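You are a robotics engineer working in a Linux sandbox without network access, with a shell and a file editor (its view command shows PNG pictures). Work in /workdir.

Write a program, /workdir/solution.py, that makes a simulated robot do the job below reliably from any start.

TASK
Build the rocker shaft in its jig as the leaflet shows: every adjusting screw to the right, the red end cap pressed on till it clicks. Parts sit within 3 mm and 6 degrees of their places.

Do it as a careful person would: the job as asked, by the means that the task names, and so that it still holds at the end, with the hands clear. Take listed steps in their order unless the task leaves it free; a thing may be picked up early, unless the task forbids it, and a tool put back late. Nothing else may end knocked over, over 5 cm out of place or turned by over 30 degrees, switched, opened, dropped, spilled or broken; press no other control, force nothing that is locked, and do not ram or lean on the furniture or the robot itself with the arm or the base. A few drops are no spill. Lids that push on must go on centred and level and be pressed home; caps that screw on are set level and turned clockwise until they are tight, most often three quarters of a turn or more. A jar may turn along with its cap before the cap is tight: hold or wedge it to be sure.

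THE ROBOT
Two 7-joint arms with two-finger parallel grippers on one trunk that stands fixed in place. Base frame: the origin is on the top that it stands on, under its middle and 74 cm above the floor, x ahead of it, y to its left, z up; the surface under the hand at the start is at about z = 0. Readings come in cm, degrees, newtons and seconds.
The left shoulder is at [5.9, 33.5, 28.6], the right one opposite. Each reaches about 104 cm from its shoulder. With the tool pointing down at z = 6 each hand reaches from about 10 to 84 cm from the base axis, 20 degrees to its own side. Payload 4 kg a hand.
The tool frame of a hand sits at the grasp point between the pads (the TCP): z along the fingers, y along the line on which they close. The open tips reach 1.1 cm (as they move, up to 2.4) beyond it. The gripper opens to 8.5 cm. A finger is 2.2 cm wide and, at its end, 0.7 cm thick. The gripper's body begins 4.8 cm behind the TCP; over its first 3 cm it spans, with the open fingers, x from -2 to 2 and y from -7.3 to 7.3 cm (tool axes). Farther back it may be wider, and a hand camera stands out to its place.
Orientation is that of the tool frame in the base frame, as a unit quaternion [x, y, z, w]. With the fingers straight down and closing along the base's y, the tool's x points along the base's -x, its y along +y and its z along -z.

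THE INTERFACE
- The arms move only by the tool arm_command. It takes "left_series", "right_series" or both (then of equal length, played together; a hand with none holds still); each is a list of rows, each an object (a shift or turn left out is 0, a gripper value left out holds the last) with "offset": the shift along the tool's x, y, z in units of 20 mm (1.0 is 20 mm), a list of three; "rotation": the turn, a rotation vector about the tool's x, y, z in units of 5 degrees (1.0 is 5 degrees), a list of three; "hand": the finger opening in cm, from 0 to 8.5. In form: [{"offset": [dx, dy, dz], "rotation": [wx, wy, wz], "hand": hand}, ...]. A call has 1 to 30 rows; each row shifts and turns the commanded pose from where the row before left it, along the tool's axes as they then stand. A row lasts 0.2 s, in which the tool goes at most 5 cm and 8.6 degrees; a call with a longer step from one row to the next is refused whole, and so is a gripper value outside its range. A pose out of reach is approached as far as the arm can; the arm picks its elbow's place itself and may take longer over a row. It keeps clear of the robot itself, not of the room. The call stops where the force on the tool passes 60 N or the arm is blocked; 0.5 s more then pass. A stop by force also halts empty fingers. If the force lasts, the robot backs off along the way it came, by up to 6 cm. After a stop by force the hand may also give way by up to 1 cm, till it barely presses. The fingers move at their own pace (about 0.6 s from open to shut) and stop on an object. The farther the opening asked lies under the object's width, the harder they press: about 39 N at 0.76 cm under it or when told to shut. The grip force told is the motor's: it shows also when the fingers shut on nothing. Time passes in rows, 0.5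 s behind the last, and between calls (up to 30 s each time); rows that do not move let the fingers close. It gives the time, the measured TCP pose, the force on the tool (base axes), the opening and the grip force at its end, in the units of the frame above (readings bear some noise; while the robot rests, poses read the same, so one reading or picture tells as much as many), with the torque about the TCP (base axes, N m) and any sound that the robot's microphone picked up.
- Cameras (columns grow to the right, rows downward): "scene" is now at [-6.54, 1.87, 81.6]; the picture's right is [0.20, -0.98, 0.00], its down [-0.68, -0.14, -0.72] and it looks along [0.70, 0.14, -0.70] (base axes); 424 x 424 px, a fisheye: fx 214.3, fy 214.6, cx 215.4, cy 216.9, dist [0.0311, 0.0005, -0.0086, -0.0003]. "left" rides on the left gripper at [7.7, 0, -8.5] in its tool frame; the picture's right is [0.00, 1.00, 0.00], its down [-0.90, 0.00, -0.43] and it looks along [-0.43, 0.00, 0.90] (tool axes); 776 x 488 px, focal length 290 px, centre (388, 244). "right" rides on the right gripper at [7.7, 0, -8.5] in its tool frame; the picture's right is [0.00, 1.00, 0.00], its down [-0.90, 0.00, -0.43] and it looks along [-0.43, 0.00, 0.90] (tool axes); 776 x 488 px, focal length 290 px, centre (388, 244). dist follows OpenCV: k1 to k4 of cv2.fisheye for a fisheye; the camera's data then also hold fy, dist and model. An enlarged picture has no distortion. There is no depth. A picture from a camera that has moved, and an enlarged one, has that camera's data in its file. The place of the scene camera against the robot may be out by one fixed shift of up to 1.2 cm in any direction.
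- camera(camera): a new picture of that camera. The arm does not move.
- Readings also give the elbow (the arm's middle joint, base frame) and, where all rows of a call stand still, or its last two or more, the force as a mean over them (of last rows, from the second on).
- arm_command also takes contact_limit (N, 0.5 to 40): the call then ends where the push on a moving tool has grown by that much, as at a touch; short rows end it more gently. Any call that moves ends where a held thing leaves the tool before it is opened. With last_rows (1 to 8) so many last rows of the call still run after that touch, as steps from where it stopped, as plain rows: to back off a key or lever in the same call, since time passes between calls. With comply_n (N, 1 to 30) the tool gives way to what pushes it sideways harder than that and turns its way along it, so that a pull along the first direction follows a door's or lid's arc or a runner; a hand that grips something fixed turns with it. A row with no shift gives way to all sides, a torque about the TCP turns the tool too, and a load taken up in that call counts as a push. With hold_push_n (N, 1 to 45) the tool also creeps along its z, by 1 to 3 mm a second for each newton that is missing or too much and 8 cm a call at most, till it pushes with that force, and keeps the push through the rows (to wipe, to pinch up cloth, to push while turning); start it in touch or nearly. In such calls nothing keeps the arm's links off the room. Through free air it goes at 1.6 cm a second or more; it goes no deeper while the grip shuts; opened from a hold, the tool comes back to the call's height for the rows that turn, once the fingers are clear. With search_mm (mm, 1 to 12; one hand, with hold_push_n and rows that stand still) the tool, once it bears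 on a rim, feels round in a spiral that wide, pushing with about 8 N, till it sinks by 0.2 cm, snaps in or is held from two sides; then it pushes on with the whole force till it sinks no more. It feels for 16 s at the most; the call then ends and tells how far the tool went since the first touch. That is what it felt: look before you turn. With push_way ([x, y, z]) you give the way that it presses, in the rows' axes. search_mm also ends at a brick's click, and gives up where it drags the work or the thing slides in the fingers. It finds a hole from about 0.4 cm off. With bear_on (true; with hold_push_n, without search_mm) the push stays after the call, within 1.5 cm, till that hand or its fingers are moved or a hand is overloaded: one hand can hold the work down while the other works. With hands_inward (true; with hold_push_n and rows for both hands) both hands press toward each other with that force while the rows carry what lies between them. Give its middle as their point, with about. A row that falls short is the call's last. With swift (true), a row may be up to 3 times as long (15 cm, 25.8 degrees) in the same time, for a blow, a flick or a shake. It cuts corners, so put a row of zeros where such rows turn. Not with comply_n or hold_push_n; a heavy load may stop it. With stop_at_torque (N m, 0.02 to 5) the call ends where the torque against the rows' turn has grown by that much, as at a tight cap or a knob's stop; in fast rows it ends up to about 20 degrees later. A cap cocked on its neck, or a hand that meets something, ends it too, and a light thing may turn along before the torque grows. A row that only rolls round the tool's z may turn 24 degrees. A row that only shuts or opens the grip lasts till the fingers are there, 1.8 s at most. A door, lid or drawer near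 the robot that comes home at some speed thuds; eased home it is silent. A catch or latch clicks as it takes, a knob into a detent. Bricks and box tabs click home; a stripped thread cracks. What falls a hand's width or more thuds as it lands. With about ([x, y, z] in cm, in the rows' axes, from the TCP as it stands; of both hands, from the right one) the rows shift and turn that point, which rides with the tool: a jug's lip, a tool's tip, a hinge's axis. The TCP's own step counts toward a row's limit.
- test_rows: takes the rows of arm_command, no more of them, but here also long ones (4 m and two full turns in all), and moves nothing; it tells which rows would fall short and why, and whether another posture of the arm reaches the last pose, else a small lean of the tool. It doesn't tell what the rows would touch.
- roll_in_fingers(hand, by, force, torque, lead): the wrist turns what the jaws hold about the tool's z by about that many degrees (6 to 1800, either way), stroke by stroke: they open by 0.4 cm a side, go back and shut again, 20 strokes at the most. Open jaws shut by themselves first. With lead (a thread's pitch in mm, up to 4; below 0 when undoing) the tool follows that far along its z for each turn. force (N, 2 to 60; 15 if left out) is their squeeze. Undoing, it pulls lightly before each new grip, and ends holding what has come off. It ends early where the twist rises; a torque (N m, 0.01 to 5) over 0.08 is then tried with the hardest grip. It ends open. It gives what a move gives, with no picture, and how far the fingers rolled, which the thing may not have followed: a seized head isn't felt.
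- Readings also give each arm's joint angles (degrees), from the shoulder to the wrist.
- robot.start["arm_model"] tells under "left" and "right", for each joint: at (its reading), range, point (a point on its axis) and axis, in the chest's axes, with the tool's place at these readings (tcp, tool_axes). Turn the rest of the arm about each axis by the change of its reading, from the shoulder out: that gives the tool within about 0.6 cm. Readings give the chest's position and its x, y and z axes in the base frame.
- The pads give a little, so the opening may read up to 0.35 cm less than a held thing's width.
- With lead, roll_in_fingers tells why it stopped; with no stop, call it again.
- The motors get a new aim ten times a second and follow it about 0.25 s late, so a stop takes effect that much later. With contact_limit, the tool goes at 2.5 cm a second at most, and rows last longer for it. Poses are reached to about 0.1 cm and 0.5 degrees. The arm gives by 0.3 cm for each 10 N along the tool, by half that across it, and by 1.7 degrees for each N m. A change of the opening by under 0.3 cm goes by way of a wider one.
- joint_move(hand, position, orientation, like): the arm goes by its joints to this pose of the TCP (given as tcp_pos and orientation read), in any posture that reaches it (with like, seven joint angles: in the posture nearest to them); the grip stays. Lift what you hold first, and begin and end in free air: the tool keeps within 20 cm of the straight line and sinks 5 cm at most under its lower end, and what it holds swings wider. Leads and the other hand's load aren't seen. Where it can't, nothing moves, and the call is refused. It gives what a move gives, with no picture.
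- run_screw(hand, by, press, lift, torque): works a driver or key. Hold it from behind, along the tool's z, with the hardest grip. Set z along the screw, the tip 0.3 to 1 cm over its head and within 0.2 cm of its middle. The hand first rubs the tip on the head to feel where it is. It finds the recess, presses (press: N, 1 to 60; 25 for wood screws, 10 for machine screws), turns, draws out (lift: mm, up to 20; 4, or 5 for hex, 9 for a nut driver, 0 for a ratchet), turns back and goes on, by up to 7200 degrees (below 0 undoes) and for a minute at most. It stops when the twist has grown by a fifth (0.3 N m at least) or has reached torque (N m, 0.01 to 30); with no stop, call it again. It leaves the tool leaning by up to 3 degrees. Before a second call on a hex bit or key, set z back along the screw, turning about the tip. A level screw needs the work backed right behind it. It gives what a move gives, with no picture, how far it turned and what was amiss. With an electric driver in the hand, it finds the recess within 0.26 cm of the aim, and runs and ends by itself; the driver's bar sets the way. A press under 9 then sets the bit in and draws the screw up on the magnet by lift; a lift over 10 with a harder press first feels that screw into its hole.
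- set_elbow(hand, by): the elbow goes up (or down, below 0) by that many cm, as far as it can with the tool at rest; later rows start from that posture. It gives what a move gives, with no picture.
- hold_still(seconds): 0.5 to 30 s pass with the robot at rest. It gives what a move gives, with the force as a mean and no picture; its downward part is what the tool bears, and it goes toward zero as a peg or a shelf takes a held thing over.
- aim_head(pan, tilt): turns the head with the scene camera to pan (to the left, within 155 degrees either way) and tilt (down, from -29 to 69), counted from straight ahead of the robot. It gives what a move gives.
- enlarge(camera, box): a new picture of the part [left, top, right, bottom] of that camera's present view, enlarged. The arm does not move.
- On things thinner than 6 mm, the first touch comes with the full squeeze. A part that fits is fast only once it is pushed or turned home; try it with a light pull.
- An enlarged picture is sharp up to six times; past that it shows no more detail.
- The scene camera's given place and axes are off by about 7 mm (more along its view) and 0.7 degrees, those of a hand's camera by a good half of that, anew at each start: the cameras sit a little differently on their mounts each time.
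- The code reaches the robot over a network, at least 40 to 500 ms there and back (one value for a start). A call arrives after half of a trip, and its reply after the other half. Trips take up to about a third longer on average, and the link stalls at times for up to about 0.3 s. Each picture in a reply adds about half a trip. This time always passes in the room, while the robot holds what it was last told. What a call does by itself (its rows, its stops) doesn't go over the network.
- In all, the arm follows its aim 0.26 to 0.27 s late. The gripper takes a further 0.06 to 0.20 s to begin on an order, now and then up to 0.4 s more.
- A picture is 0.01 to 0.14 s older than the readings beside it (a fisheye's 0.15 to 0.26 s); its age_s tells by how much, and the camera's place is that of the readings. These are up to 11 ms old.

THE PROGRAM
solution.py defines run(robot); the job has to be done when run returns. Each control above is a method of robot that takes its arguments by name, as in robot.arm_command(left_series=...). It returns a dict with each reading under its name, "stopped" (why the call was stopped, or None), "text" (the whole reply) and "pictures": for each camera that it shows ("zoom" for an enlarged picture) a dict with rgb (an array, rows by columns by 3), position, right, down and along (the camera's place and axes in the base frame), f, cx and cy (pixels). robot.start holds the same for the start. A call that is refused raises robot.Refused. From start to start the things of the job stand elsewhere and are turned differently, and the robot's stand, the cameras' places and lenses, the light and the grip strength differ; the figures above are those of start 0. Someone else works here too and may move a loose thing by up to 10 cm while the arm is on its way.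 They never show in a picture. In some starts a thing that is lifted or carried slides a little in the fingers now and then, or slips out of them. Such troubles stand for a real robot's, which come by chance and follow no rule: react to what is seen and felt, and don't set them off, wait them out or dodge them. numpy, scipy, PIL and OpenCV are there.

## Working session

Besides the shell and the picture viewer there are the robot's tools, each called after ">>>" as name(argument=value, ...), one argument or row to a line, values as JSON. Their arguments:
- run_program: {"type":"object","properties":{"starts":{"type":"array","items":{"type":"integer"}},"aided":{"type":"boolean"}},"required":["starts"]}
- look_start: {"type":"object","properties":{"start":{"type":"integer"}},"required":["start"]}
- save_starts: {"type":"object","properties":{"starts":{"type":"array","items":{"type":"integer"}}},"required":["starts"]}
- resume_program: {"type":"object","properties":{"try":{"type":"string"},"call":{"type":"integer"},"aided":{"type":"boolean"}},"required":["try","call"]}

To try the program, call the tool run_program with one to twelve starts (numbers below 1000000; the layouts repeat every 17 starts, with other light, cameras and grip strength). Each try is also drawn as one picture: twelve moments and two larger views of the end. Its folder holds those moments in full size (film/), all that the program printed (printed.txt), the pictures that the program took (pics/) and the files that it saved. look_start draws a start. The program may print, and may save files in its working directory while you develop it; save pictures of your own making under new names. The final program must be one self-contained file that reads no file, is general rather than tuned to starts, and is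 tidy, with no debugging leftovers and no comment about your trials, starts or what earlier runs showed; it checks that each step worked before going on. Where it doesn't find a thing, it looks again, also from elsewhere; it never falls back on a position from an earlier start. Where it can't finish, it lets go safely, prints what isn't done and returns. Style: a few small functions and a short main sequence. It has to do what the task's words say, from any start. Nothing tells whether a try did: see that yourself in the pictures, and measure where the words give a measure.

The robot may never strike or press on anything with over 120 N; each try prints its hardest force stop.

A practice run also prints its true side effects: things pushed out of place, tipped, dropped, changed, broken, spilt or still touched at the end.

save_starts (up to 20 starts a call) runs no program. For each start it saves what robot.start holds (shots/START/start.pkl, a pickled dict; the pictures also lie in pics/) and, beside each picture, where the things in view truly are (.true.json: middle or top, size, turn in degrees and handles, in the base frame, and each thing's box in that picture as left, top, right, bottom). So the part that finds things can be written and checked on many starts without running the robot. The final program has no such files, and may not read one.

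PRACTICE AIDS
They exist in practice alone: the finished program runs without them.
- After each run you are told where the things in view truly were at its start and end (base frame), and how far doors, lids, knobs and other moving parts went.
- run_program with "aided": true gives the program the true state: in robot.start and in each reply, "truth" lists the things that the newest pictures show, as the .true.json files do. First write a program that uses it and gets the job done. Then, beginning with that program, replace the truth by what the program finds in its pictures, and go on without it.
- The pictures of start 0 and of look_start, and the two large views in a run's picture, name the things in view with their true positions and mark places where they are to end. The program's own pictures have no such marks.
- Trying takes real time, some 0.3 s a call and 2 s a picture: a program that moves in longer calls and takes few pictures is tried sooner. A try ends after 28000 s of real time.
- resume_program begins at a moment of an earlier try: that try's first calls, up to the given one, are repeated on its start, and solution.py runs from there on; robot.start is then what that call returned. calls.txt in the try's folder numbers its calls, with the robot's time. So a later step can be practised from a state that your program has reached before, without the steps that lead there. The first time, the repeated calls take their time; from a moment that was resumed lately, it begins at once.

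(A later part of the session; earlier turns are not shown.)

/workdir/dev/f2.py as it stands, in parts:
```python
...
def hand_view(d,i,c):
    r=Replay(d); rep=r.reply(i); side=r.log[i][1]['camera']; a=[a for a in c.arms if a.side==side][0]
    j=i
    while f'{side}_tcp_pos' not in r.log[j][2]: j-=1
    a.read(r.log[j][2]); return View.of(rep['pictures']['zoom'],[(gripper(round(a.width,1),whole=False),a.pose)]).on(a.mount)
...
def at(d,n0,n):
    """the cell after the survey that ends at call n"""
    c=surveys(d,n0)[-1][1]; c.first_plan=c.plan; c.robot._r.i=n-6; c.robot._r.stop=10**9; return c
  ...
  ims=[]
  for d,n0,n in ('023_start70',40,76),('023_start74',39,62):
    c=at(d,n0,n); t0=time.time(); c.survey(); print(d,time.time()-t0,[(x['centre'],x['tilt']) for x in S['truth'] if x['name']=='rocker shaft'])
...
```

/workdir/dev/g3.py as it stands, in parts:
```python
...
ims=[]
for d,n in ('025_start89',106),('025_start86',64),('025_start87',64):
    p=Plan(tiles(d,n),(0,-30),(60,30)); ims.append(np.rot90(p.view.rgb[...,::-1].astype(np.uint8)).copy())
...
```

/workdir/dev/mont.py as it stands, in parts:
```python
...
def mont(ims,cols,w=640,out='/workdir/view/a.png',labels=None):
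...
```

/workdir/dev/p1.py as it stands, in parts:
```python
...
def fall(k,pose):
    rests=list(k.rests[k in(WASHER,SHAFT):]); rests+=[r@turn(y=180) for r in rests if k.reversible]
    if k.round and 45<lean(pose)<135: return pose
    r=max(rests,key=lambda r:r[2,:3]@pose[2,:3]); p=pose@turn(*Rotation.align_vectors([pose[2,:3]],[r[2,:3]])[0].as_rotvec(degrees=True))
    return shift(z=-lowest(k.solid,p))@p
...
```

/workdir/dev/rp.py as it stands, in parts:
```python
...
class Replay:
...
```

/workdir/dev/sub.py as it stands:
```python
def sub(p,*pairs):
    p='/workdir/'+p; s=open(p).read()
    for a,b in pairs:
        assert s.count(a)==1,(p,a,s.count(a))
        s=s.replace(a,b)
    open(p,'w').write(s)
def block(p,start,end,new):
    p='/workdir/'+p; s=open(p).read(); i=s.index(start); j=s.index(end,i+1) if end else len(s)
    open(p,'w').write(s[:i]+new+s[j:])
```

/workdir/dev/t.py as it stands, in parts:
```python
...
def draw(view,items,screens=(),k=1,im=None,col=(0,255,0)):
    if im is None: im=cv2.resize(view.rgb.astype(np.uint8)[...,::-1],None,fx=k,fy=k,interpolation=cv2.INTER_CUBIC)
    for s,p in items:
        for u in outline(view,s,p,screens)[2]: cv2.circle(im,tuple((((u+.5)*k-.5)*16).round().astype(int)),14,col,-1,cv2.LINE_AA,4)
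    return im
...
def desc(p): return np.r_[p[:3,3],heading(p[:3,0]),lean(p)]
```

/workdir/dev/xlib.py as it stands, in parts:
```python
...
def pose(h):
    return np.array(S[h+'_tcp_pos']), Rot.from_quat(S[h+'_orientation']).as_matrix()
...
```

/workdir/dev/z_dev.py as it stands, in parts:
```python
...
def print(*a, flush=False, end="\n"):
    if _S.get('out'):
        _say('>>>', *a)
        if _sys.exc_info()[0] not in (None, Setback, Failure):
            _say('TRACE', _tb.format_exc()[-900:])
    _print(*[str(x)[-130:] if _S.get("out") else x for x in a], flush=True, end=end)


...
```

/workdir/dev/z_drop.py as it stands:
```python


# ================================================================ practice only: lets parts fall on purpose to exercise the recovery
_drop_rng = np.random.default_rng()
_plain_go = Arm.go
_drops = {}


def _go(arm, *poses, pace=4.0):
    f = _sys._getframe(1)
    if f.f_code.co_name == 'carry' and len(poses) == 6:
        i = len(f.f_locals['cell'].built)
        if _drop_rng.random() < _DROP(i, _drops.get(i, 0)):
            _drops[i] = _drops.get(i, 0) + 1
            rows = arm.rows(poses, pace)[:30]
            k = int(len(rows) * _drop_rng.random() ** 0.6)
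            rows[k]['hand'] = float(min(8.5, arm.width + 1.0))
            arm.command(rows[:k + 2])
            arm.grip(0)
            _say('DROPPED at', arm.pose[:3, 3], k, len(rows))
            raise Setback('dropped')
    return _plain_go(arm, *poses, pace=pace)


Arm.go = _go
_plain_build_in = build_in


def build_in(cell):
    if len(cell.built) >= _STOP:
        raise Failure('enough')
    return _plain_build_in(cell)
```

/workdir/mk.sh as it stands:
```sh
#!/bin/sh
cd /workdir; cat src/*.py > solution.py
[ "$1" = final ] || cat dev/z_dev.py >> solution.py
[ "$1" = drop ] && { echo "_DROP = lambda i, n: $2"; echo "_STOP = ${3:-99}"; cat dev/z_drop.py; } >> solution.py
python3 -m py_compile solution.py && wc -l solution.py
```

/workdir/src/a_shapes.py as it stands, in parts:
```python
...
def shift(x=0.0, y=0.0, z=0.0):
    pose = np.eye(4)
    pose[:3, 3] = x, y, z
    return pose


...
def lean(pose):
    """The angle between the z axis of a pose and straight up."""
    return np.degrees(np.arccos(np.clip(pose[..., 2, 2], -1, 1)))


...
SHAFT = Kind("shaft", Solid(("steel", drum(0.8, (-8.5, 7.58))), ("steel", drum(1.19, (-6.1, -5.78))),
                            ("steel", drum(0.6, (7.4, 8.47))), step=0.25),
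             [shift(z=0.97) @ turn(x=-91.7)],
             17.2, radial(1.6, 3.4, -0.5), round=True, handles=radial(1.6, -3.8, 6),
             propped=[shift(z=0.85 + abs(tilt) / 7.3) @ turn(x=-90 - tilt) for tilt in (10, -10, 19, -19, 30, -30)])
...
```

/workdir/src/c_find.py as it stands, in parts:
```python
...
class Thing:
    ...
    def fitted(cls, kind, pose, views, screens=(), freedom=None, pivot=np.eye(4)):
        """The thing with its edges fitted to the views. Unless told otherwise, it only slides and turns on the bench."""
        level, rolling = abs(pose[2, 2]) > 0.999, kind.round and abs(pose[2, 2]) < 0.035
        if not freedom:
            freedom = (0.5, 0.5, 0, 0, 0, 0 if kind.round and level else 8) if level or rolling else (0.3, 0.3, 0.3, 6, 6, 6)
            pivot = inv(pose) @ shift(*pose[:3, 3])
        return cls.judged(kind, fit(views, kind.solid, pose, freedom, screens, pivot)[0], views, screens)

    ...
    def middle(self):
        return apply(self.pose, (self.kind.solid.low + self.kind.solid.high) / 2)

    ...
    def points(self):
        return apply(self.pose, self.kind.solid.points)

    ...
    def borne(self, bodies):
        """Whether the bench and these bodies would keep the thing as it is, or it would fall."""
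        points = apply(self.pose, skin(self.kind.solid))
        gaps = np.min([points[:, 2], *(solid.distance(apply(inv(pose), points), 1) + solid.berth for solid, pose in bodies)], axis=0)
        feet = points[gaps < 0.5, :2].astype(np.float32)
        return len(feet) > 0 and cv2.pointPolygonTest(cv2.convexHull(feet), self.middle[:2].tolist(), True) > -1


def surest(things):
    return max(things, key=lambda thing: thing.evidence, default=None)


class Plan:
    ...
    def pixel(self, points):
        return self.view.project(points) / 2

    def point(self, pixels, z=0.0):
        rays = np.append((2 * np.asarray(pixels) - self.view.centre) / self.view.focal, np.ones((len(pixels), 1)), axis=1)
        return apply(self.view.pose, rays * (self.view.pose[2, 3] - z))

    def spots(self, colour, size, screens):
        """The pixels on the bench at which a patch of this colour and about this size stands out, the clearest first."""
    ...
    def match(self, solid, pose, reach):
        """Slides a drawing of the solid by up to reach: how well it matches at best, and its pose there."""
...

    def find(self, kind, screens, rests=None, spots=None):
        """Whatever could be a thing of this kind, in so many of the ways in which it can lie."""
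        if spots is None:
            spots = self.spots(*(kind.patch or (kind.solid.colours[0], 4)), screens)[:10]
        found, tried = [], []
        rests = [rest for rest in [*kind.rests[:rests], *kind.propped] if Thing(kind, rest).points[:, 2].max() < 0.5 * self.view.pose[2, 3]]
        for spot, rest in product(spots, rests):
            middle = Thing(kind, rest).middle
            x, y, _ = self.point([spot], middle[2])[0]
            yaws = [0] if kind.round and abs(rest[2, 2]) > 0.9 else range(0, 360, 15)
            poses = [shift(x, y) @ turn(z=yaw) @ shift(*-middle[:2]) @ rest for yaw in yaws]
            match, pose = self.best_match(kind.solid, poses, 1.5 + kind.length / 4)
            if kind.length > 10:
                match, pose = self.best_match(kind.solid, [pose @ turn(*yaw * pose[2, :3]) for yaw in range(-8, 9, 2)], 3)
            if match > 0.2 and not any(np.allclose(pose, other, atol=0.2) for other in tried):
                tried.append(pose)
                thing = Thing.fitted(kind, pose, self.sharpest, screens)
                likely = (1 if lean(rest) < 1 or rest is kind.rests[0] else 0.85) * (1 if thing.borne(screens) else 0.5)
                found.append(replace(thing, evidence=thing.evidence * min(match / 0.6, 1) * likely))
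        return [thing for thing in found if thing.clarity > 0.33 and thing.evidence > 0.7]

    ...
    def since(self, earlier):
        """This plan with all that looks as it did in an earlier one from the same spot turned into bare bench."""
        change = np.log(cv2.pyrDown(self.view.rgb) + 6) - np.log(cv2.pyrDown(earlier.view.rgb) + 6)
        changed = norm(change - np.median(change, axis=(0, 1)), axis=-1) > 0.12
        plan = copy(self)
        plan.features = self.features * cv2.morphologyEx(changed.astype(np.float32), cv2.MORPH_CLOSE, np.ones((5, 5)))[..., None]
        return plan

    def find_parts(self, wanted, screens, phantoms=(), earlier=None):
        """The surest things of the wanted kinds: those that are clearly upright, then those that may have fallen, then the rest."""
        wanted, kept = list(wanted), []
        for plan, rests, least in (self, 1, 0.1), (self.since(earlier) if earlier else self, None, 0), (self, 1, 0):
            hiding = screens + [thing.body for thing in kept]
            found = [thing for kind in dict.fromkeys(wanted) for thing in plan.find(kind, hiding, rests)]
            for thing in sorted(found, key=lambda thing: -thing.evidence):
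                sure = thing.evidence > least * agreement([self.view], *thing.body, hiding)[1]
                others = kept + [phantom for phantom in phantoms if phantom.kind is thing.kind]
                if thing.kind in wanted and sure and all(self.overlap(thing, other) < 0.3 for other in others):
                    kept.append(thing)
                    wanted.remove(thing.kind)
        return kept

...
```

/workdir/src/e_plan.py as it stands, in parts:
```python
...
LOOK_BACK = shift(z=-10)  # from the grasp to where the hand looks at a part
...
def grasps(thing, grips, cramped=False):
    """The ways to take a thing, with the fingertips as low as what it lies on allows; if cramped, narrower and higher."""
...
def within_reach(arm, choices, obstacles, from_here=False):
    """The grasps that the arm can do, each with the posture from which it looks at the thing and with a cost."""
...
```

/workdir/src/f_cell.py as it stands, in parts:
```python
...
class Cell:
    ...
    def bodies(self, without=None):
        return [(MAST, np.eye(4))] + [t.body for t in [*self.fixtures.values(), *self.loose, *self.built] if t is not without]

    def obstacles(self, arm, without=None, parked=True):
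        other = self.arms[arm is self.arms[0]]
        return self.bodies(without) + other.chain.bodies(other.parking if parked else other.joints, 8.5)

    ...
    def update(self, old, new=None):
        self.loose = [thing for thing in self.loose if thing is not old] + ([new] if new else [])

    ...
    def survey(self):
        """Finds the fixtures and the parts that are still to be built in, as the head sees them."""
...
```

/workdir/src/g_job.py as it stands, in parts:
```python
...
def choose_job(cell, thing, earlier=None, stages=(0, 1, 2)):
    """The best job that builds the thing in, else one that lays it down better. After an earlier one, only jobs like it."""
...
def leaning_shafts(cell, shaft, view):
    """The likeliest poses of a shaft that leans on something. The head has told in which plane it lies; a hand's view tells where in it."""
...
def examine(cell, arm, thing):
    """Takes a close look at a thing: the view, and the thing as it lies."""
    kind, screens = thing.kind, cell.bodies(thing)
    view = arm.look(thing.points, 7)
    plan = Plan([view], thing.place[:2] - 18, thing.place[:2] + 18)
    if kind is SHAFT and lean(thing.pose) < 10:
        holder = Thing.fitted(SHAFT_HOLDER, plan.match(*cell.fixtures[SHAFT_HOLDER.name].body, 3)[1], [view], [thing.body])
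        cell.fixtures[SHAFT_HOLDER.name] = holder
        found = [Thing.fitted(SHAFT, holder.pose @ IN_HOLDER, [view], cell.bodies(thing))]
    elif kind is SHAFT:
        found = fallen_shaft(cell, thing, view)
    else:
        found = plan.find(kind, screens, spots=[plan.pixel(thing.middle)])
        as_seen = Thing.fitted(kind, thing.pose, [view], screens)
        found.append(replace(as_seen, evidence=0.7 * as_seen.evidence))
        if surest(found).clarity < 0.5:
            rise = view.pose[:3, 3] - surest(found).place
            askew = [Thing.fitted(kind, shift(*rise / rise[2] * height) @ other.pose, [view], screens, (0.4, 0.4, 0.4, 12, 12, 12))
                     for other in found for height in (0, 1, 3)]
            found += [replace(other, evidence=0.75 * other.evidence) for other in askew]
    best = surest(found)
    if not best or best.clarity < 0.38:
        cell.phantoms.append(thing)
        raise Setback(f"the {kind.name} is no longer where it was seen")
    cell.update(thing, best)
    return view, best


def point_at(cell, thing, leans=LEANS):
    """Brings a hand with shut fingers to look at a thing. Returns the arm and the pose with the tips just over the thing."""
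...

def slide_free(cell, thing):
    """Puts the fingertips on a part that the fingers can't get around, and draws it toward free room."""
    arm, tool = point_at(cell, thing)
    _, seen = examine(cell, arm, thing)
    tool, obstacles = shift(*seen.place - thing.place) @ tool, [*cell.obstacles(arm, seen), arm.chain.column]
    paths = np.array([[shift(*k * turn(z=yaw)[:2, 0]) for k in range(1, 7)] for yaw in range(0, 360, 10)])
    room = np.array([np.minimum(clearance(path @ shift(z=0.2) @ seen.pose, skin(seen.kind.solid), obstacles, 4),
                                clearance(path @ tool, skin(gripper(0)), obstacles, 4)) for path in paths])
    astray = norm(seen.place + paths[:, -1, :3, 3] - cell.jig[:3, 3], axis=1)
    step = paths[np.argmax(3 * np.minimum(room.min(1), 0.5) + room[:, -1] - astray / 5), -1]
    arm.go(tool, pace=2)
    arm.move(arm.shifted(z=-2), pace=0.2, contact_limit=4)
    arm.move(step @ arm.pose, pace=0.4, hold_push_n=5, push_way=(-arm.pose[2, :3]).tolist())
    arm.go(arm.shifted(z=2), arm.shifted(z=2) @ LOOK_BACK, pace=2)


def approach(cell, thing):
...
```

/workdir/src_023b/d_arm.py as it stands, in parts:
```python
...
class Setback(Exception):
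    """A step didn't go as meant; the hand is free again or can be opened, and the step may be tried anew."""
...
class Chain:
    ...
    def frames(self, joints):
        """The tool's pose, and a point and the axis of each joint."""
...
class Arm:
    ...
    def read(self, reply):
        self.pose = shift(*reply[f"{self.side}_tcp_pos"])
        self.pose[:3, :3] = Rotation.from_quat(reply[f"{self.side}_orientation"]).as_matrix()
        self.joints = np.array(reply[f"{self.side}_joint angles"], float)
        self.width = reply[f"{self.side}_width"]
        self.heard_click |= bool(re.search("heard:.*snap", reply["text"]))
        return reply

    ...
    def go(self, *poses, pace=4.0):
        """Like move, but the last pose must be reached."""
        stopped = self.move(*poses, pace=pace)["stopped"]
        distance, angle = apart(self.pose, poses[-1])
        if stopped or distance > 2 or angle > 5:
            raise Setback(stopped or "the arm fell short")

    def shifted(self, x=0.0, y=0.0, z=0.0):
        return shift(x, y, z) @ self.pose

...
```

```bash
cd /workdir/dev && python3 - <<'E'
from sub import *
block('src/g_job.py','    elif kind is SHAFT:\n        found = fallen','    best = surest(found)','''    else:
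        found = plan.find(kind, screens, spots=[plan.pixel(thing.middle)])
        as_seen = Thing.fitted(kind, thing.pose, [view], screens)
        others = [(0.7, as_seen)]
        if kind is SHAFT:
            others += [(0.85, shaft) for shaft in leaning_shafts(cell, thing, view)]
        elif surest([*found, as_seen]).clarity < 0.5:
            rise = view.pose[:3, 3] - surest([*found, as_seen]).place
            others += [(0.75, Thing.fitted(kind, shift(*rise / rise[2] * height) @ other.pose, [view], screens, (0.4, 0.4, 0.4, 12, 12, 12)))
                       for other in [*found, as_seen] for height in (0, 1, 3)]
        found += [other.weighed(likely, screens) for likely, other in others]
''')
sub('src/c_find.py',('''                likely = (1 if lean(rest) < 1 or rest is kind.rests[0] else 0.85) * (1 if thing.borne(screens) else 0.5)
                found.append(replace(thing, evidence=thing.evidence * min(match / 0.6, 1) * likely))
''','''                found.append(thing.weighed(min(match / 0.6, 1) * (1 if lean(rest) < 1 or rest is kind.rests[0] else 0.85), screens))
'''),
('''self.middle[:2].tolist(), True) > -1
''','''self.middle[:2].tolist(), True) > -1

    def weighed(self, likely, bodies):
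        return replace(self, evidence=self.evidence * likely * (1 if self.borne(bodies) else 0.5))
'''))
E
cat > ex.py <<'E'
"""ex.py [RUN ...]: replays each survey after a drop/set-down and the examine that followed; compares with truth"""
from f2 import *
import re
def events(d):
    """(survey end call, examine call, kind name) from dev.txt"""
    out=[]; n=None; built=0; first=[]
    for l in open(glob.glob(f'/workdir/runs/{d}*')[0]+'/dev.txt'):
        m=re.match(r'\[(\d+) \d+s\] (\S+) (.*)',l)
        if not m: continue
        i=int(m[1])
        if m[2]=='survey': n=i; first.append(i)
        if m[2]=='on_shaft' and m[3].startswith('YES') : pass
        if len(first)>2 and (m[2]=='examine' or 'no longer' in m[3]): out.append((n,i))
    return first[1],out
def truth_at(L,i,kind,place):
    for j in range(i,0,-1):
        if not isinstance(L[j][2],str):
            c=[x for x in L[j][2].get('truth') or [] if NAMES.get(x['name']) is kind]
            if c: return min(c,key=lambda x:norm(place-x['centre']))
def err(t,x): return f"e{(t.middle-x['centre']).round(1)} lean {lean(t.pose):.0f}/{x['tilt']} c{t.clarity:.2f} ev{t.evidence:.1f}"
if __name__=='__main__':
  for d in sys.argv[1:]:
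    n0,ev=events(d); L=Replay(d).log; last=None
    for n,i in ev:
        if n!=last:
            c=at(d,n0,n); t0=time.process_time()
            for j in range(n):
                for a in c.arms:
                    if not isinstance(L[j][2],str) and 'left_tcp_pos' in L[j][2]: a.read(L[j][2])
            with contextlib.redirect_stdout(io.StringIO()): c.survey()
            sh=[t for t in c.loose if t.kind is SHAFT]; last=n
            print(d,n,'head',err(sh[0],truth_at(L,n,SHAFT,sh[0].place)) if sh else None,f'{time.process_time()-t0:.0f}s')
        if sh:
            v=hand_view(d,i,c); a=c.arms[0]; a.look=lambda *k:v; t0=time.process_time()
            try:
                with contextlib.redirect_stdout(io.StringIO()): _,b=examine(c,a,sh[0])
                c.update(b,sh[0]); print('    ',i,err(b,truth_at(L,i,SHAFT,b.place)),f'{time.process_time()-t0:.0f}s')
            except Setback as e: print('    ',i,e); c.phantoms=[]
E
(OMP_NUM_THREADS=1 python3 ex.py 025_start85 025_start87 025_start88 > /tmp/e1.txt 2>&1 &  OMP_NUM_THREADS=1 python3 ex.py 025_start89 025_start90 > /tmp/e2.txt 2>&1; wait); cat /tmp/e1.txt /tmp/e2.txt | cut -c1-150
```

```text
025_start85 64 head e[18.6 69.6  0.3] lean 70/109 c0.55 ev2.7 16s
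Traceback (most recent call last):
  File "/workdir/dev/ex.py", line 36, in <module>
    with contextlib.redirect_stdout(io.StringIO()): _,b=examine(c,a,sh[0])
                                                        ~~~~~~~^^^^^^^^^^^
  File "z_dev", line 73, in g
  File "/workdir/src/g_job.py", line 95, in examine
    plan = Plan([view], thing.place[:2] - 18, thing.place[:2] + 18)
  File "/workdir/src/c_find.py", line 77, in __init__
    self.features, self.bench = self.colour_features(cv2.pyrDown(rgb))
                                ~~~~~~~~~~~~~~~~~~~~^^^^^^^^^^^^^^^^^^
  File "/workdir/src/c_find.py", line 86, in colour_features
    bench = seen & (warmth >= np.percentile(warmth[seen], 70))
                              ~~~~~~~~~~~~~^^^^^^^^^^^^^^^^^^
IndexError: index -1 is out of bounds for axis 0 with size 0
025_start89 59 head e[ 0.2 -0.2 -0. ] lean 92/92 c0.40 ev6.9 16s
     69 e[ 0.2 -0.1 -0. ] lean 92/92 c0.52 ev11.7 4s
     77 e[ 0.1 -0.1 -0. ] lean 92/92 c0.56 ev13.2 3s
025_start89 106 head e[ 0.3  0.  -0. ] lean 92/92 c0.39 ev6.5 15s
     110 e[ 0. -0. -0.] lean 92/92 c0.52 ev8.1 3s
025_start89 120 head e[-0.1 -0.1 -0. ] lean 92/92 c0.43 ev8.3 15s
     125 e[-0.1 -0.1  0.1] lean 92/92 c0.47 ev7.1 3s
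025_start89 134 head e[ 0.1 -0.  -0. ] lean 92/92 c0.39 ev6.6 16s
     139 e[ 0.1 -0.1 -0. ] lean 92/92 c0.57 ev13.0 3s
025_start89 150 head e[ 0.1 -0.  -0. ] lean 92/92 c0.39 ev6.7 15s
     155 e[ 0. -0. -0.] lean 92/92 c0.49 ev10.5 3s
     159 e[ 0.1 -0.  -0.3] lean 91/92 c0.46 ev7.9 3s
025_start89 173 head e[ 0.3  0.  -0. ] lean 92/92 c0.39 ev6.6 14s
     178 e[ 0.1 -0.   0.2] lean 95/92 c0.43 ev6.7 3s
     181 e[-0. -0. -0.] lean 92/92 c0.54 ev12.8 3s
025_start89 209 head e[ 0.1 -0.1 -0. ] lean 92/92 c0.44 ev8.7 15s
     213 e[ 0.1 -0.1 -0. ] lean 92/92 c0.55 ev13.4 3s
025_start89 223 head e[ 0.1 -0.1 -0. ] lean 92/92 c0.44 ev8.8 15s
     229 e[ 0.9  0.4 -0.4] lean 88/92 c0.50 ev5.8 3s
025_start89 251 head e[ 0.1 -0.1 -0. ] lean 92/92 c0.44 ev8.9 16s
     256 e[-0.4  0.6 -0. ] lean 92/92 c0.48 ev7.6 3s
025_start89 271 head e[ 0.1 -0.1 -0. ] lean 92/92 c0.44 ev8.8 15s
     277 e[ 0.9  0.4 -0.4] lean 88/92 c0.51 ev5.9 3s
     277 e[ 0.9  0.4 -0.4] lean 88/92 c0.51 ev5.9 3s
025_start90 58 head e[ 0.4 -8.2 -1.7] lean 102/71 c0.44 ev4.6 15s
     66 e[ 0.2 -0.1  0. ] lean 109/71 c0.48 ev6.4 3s
     74 e[ 0.2 -7.7 -2.8] lean 91/71 c0.50 ev6.3 3s
025_start90 102 head e[ 0.3 -0.1 -0. ] lean 92/92 c0.38 ev6.3 15s
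     105 e[ 0.2  0.4 -0. ] lean 92/92 c0.50 ev11.0 3s
     108 e[ 0.   0.1 -0. ] lean 92/92 c0.61 ev15.6 3s
```

```bash
cd /workdir/dev && python3 - <<'E'
from sub import *
sub('src/c_find.py',
('''    def find(self, kind, screens, rests=None, spots=None):
        """Whatever could be a thing of this kind, in so many of the ways in which it can lie."""''','''    def find(self, kind, screens, upright=False, spots=None):
        """Whatever could be a thing of this kind, upright or in any of the ways in which it can lie."""'''),
('''        rests = [rest for rest in [*kind.rests[:rests], *kind.propped] if Thing(kind, rest).points[:, 2].max() < 0.5 * self.view.pose[2, 3]]
''','''        rests = [rest for rest in [*kind.rests, *kind.propped]
                 if (lean(rest) < 1 or not upright) and Thing(kind, rest).points[:, 2].max() < 0.5 * self.view.pose[2, 3]]
'''),
('''        for plan, rests, least in (self, 1, 0.1), (self.since(earlier) if earlier else self, None, 0), (self, 1, 0):''','''        for plan, upright, least in (self, True, 0.1), (self.since(earlier) if earlier else self, False, 0), (self, True, 0):'''),
('plan.find(kind, hiding, rests)]','plan.find(kind, hiding, upright)]'))
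E
cat > g4.py <<'E'
from ex import *
ims=[]
for d,n in ('025_start85',64),('025_start90',58),('025_start87',64),('025_start86',64),('023_start70',76),('023_start74',62):
    n0,_=events(d); c=at(d,n0,n); L=Replay(d).log
    with contextlib.redirect_stdout(io.StringIO()): c.survey()
    p=c.plan.since(c.first_plan); sc=c.bodies(next((t for t in c.loose if t.kind is SHAFT),None)); f=p.find(SHAFT,sc); x=truth_at(L,n,SHAFT,np.zeros(3))
    print(d,x['centre'],x['tilt'],p.point(p.spots('steel',4,sc)[:10])[:,:2].round().tolist())
    for t in sorted(f,key=lambda t:-t.evidence)[:3]: print('   ',err(t,x),t.borne(sc))
    u=p.pixel(np.array(x['centre'])).astype(int); F=np.clip(p.features[...,[1,2,0]]*128+128,0,255).astype(np.uint8)[u[1]-90:u[1]+90,u[0]-90:u[0]+90]
    im=draw(p.view,[t.body for t in [surest(f)] if t])[2*u[1]-180:2*u[1]+180,2*u[0]-180:2*u[0]+180]; ims+=[im,F]
mont(ims,4,340)
E
OMP_NUM_THREADS=1 python3 g4.py | cut -c1-200
```

```text
025_start85 [30.6, -2.8, 3.3] 109 [[29.0, -9.0], [31.0, -6.0], [36.0, 2.0], [29.0, -3.0], [29.0, -0.0], [10.0, 70.0]]
    e[ 0.3 -2.  -2.3] lean 92/109 c0.47 ev6.6 True
    e[ 0.6 -1.6 -2.3] lean 92/109 c0.45 ev5.7 True
    e[-0.2 -1.7 -1.2] lean 85/109 c0.45 ev5.6 True
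025_start90 [29.0, -13.5, 3.6] 71 [[27.0, -8.0], [30.0, -12.0], [31.0, -15.0], [21.0, -5.0]]
    e[ 0.4 -0.3 -0.2] lean 74/71 c0.57 ev10.5 True
    e[ 0.3 -0.  -0.3] lean 110/71 c0.53 ev8.7 True
    e[ 0.9 -0.4 -1.3] lean 74/71 c0.54 ev8.0 True
025_start87 [27.8, 10.2, 3.3] 109 [[24.0, 15.0], [27.0, 12.0], [27.0, 8.0], [33.0, 8.0], [10.0, 70.0]]
    e[ 0.7  0.8 -2.3] lean 92/109 c0.38 ev3.3 True
    e[ 0.2  0.5 -1. ] lean 80/109 c0.36 ev3.2 True
    e[-0.9  0.8  0.1] lean 72/109 c0.36 ev1.6 False
025_start86 [31.8, -16.0, 2.8] 105 [[33.0, -23.0], [34.0, -10.0], [30.0, -12.0]]
    e[ 0.4 -0.3 -0.5] lean 100/105 c0.40 ev5.6 True
    e[ 1.1 -0.6 -1.8] lean 92/105 c0.37 ev4.4 True
    e[ 1.2  0.5 -1.8] lean 92/105 c0.33 ev2.8 True
023_start70 [33.3, -2.5, 3.4] 109 [[35.0, -9.0], [36.0, -3.0], [36.0, 2.0], [41.0, 13.0], [10.0, 70.0]]
    e[ 1.5 -0.2 -2.4] lean 92/109 c0.46 ev4.5 True
    e[ 1.5 -0.5 -2.4] lean 92/109 c0.47 ev4.4 True
    e[ 0.9 -0.1 -1.3] lean 101/109 c0.42 ev4.1 True
023_start74 [31.1, -8.3, 3.3] 109 [[31.0, -15.0], [29.0, -8.0], [11.0, 70.0], [10.0, 67.0]]
    e[ 1.3 -0.1 -2.3] lean 92/109 c0.51 ev6.3 True
    e[ 0.5 -0.3 -1.1] lean 79/109 c0.37 ev3.8 True
    e[-1.4 -1.3  1.5] lean 122/109 c0.36 ev2.0 False
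```

View /workdir/view/a.png

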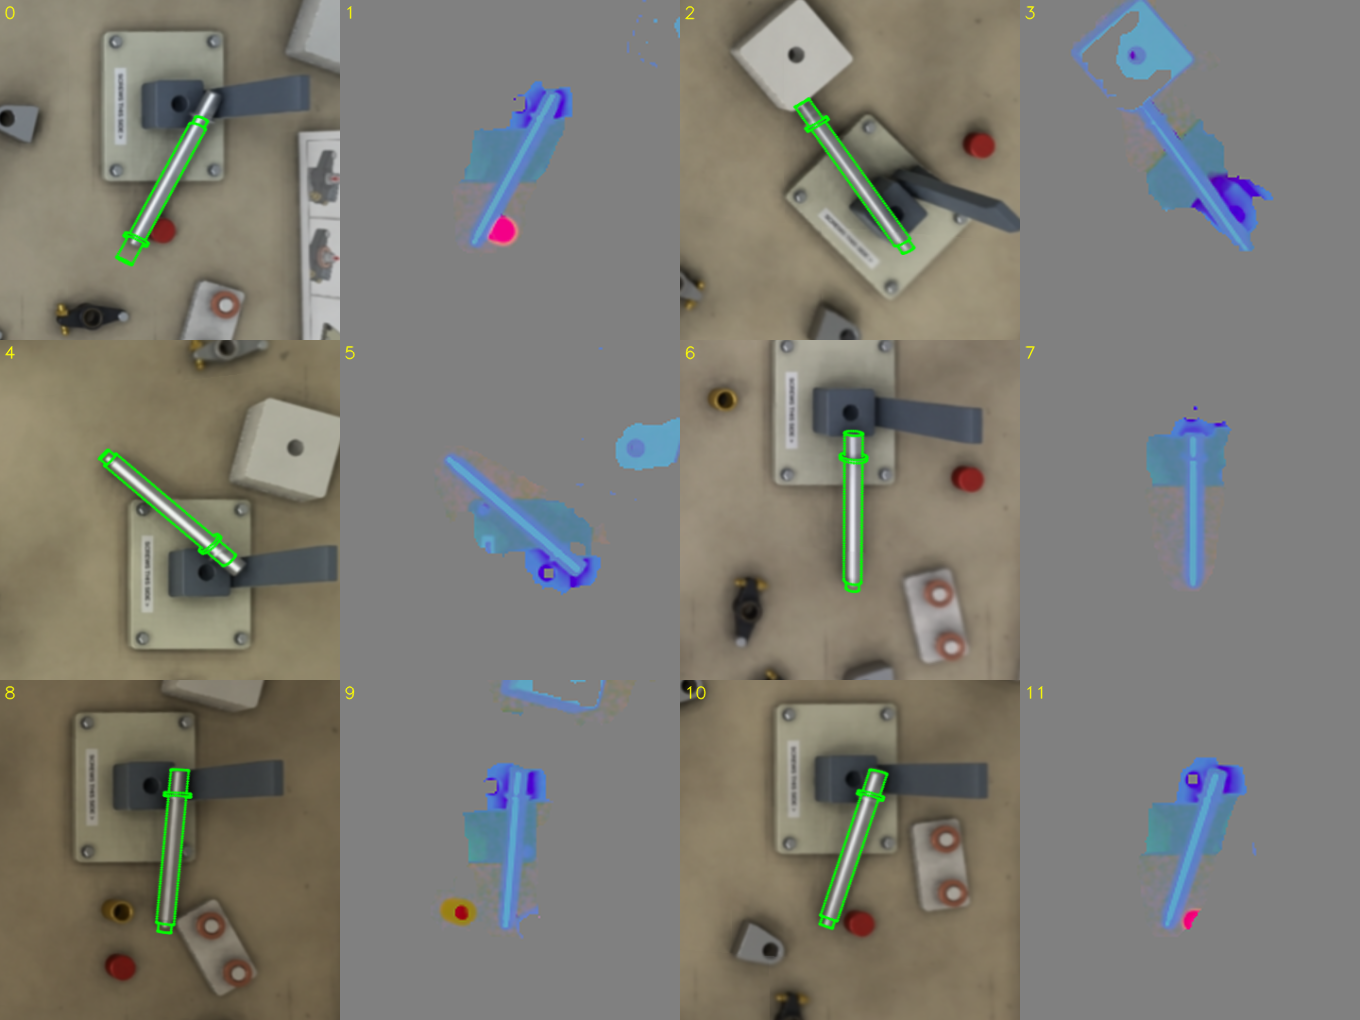

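```bash
cd /workdir/dev && python3 - <<'E'
from sub import *
sub('src/c_find.py',
('''        """Whether the bench and these bodies would keep the thing as it is, or it would fall."""''','''        """Whether the thing could lie like this on the bench and these bodies, without falling or being sunk in them."""'''),
('''        return len(feet) > 0 and cv2.point''','''        return -0.4 < gaps.min() < 0.5 and cv2.point'''),
('''                found.append(thing.weighed(min(match / 0.6, 1) * (1 if lean(rest) < 1 or rest is kind.rests[0] else 0.85), screens))
        return [thing for thing in found if thing.clarity > 0.33 and thing.evidence > 0.7]''',
'''                likely = min(match / 0.6, 1) * (1 if lean(rest) < 1 or rest is kind.rests[0] else 0.85)
                if thing.clarity > 0.33 and thing.evidence * likely > 0.7:
                    found.append(thing.weighed(likely, screens))
        return found'''))
E
(OMP_NUM_THREADS=1 python3 ex.py 025_start85 025_start87 025_start86 023_start70 > /tmp/e1.txt 2>&1 &  OMP_NUM_THREADS=1 python3 ex.py 025_start90 025_start88 023_start74 > /tmp/e2.txt 2>&1; wait); cat /tmp/e1.txt /tmp/e2.txt | cut -c1-150
```

```text
025_start85 64 head e[ 0.6 -1.6 -2.3] lean 92/109 c0.45 ev2.8 10s
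     71 e[-0.2 -0.4  0.1] lean 109/109 c0.48 ev8.6 3s
     75 e[-0.  -0.4 -0.1] lean 109/109 c0.48 ev9.0 3s
025_start85 104 head e[ 0.  -0.1 -0. ] lean 92/92 c0.45 ev9.1 9s
     109 e[ 0.2 -0.2 -0. ] lean 92/92 c0.51 ev10.5 3s
025_start85 128 head e[ 0.  -0.2 -0. ] lean 92/92 c0.46 ev9.7 8s
     134 e[ 0. -0. -0.] lean 92/92 c0.53 ev12.0 2s
025_start85 165 head e[ 0.  -0.1 -0. ] lean 92/92 c0.41 ev7.3 8s
     168 e[-0.1  0.  -0. ] lean 92/92 c0.61 ev7.7 2s
025_start87 64 head e[ 0.7  0.8 -2.3] lean 92/109 c0.38 ev1.6 13s
     76 e[ 0.1 -0.   0.1] lean 108/109 c0.57 ev12.0 2s
025_start87 87 head e[ 0.2  1.2 -2.3] lean 92/109 c0.37 ev1.6 13s
     93 e[ 0.1 -0.   0.1] lean 108/109 c0.57 ev12.1 3s
025_start87 104 head e[-0.9  0.8  0. ] lean 73/109 c0.36 ev1.7 11s
     110 e[ 0.1 -0.  -0.1] lean 106/109 c0.44 ev7.1 3s
025_start87 139 head e[ 0.1 -0.1 -0. ] lean 92/92 c0.42 ev7.9 11s
     147 e[ 0.  0. -0.] lean 92/92 c0.53 ev8.3 2s
     155 e[ 0.1 -0.  -0. ] lean 92/92 c0.53 ev12.4 2s
025_start87 181 head e[ 0.1 -0.2 -0. ] lean 92/92 c0.39 ev6.8 11s
     187 e[ 0.1 -0.1 -0. ] lean 92/92 c0.50 ev10.9 3s
025_start90 58 head e[ 0.4 -0.3 -0.2] lean 74/71 c0.57 ev10.5 9s
     66 e[ 0.2 -0.1 -0. ] lean 72/71 c0.56 ev11.7 3s
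     74 e[ 0.1 -0.  -0. ] lean 70/71 c0.58 ev12.0 3s
025_start90 102 head e[ 0.6  0.3 -0. ] lean 92/92 c0.37 ev5.8 10s
     105 e[ 0.2  0.4 -0. ] lean 92/92 c0.50 ev11.0 3s
     108 e[ 0.   0.1 -0. ] lean 92/92 c0.61 ev15.5 3s
025_start88 65 head e[ 0.2 -0.  -0. ] lean 92/92 c0.65 ev19.5 12s
     77 e[ 0.1 -0.1 -0. ] lean 92/92 c0.69 ev19.1 3s
025_start88 99 head e[ 0.1 -0.  -0. ] lean 92/92 c0.48 ev10.9 13s
     112 e[ 0.  0. -0.] lean 90/92 c0.54 ev11.4 3s
025_start88 130 head e[ 0.1 -0.  -0. ] lean 92/92 c0.48 ev11.0 12s
     134 e[-0.  -0.   0.1] lean 92/92 c0.58 ev13.0 3s
025_start88 162 head e[ 0.2  0.1 -0. ] lean 92/92 c0.37 ev5.8 13s
     166 e[ 0.   0.2 -0. ] lean 92/92 c0.50 ev10.8 3s
025_start88 187 head e[ 0.3 -0.  -0. ] lean 92/92 c0.52 ev12.6 12s
     199 e[ 0.1 -0.1  0.2] lean 92/92 c0.59 ev13.1 2s
025_start88 226 head e[ 0.2  0.1 -0. ] lean 92/92 c0.55 ev14.6 18s
     233 e[ 0.1  0.  -0. ] lean 92/92 c0.66 ev17.8 2s
023_start74 62 head e[ 1.3 -0.1 -2.3] lean 92/109 c0.51 ev3.1 8s
     92 e[-0.1  0.   0. ] lean 109/109 c0.58 ev12.5 3s
     96 e[-0.1  0.   0.1] lean 109/109 c0.58 ev12.5 3s
023_start74 107 head e[-1.2 -0.5  1.6] lean 58/109 c0.39 ev2.5 8s
     125 e[-0.1  0.1  0.1] lean 109/109 c0.52 ev9.9 3s
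023_start74 135 head e[ 1.3 -0.2 -2.3] lean 92/109 c0.40 ev2.4 9s
     160 e[-0.1  0.   0.1] lean 109/109 c0.58 ev12.8 3s
023_start74 170 head e[ 1.3 -0.1 -2.3] lean 92/109 c0.51 ev3.1 10s
     192 e[-0.1  0.1  0.2] lean 109/109 c0.53 ev10.6 3s
023_start74 203 head e[ 1.3 -0.1 -2.3] lean 92/109 c0.52 ev3.3 10s
     223 e[-0.1  0.   0. ] lean 109/109 c0.54 ev10.9 3s
023_start74 234 head e[-1.3 -0.8  1.6] lean 61/109 c0.38 ev2.3 11s
     253 e[-0.1  0.   0. ] lean 109/109 c0.53 ev10.5 3s
     258 e[-0.2  0.1  0.2] lean 109/109 c0.52 ev7.5 3s
023_start74 268 head e[ 1.3 -0.1 -2.3] lean 92/109 c0.42 ev2.7 10s
     287 e[-0.1  0.   0.1] lean 109/109 c0.54 ev10.9 3s
023_start74 298 head e[ 1.3 -0.1 -2.3] lean 92/109 c0.43 ev2.8 10s
     316 e[-0.1  0.1  0.1] lean 109/109 c0.51 ev9.8 3s
```

```bash
cd /workdir/dev && python3 - <<'E'
from sub import *
sub('src/g_job.py',
('''def slide_free(cell, thing):
    """Puts the fingertips on a part that the fingers can't get around, and draws it toward free room."""
    arm, tool = point_at(cell, thing)
    _, seen = examine(cell, arm, thing)
    tool, obstacles''','''def slide_free(cell, thing):
    """Looks at a part that the fingers can't get around. If that is so, puts their tips on it and draws it toward free room."""
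    arm, tool = point_at(cell, thing)
    _, seen = examine(cell, arm, thing)
    if norm(seen.points - thing.points, axis=1).max() > 0.7 and choose_job(cell, seen):
        return seen
    tool, obstacles'''),
('''    arm.go(arm.shifted(z=2), arm.shifted(z=2) @ LOOK_BACK, pace=2)
''','''    arm.go(arm.shifted(z=2), arm.shifted(z=2) @ LOOK_BACK, pace=2)
    raise Setback(f"the {thing.kind.name} had to be drawn into free room")
'''),
('''            slide_free(cell, thing)
            raise Setback(f"the {thing.kind.name} had to be drawn into free room")
''','''            thing = slide_free(cell, thing)
            continue
'''))
E
cat > g5.py <<'E'
from ex import *
def jd(job):
    if not job: return 'None'
    g=job.grasp; P=job.goal.pose@inv(g.hold)
    return f"{job.arm.side[0]}{job.goal.stage} c{job.cost:.1f} {180-lean(g.tool):.0f}>{180-lean(P):.0f} grip z{inv(g.hold)[2,3]:.1f} to {desc(job.goal.pose).round()}"
for d,n,i in ('025_start87',64,76),('025_start86',64,None),('023_start74',62,92),('025_start85',64,71):
    n0,_=events(d); c=at(d,n0,n); L=Replay(d).log
    with contextlib.redirect_stdout(io.StringIO()):
        c.survey(); sh=[t for t in c.loose if t.kind is SHAFT][0]
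        if i:
            v=hand_view(d,i,c); a=c.arms[0]; a.look=lambda *k:v; sh=examine(c,a,sh)[1]
        for a in c.arms: a.joints=a.parking; a.pose=a.chain.frames(a.parking[None])[0][0]
        t0=time.process_time(); j=choose_job(c,sh); t0=time.process_time()-t0
    print(d,desc(sh.pose).round(1),jd(j),round(t0))
    for cr in False,True:
        g=grasps(sh,[*SHAFT.grips,*SHAFT.handles],cr); print('   grasps',len(g),[len(within_reach(a,g,c.obstacles(a,sh))) for a in c.arms])
E
OMP_NUM_THREADS=1 python3 g5.py | cut -c1-200
```

```text
025_start87 [ 27.9  10.2   3.4  41.8 108.4] r2 c3.6 0>17 grip z-1.0 to [ 19.  20.   1. -48.  92.] 5
   grasps 48 [6, 10]
   grasps 144 [20, 34]
025_start86 [  32.2  -16.3    2.3 -174.6  100.1] r2 c6.0 0>8 grip z3.1 to [ 19.  10.   1. -85.  92.] 7
   grasps 52 [14, 30]
   grasps 156 [42, 93]
023_start74 [ 31.   -8.3   3.3 172.1 108.8] l2 c3.7 0>17 grip z2.9 to [ 39. -25.   1. 172.  92.] 6
   grasps 48 [16, 9]
   grasps 144 [56, 31]
025_start85 [ 30.4  -3.3   3.4 160.5 109.3] l2 c4.6 20>2 grip z-0.5 to [  19.   -8.    1. -109.   92.] 4
   grasps 47 [15, 5]
   grasps 141 [51, 19]
```

```bash
cd /workdir && ./mk.sh drop "n == 0" 1
```

```text
1767 solution.py
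```

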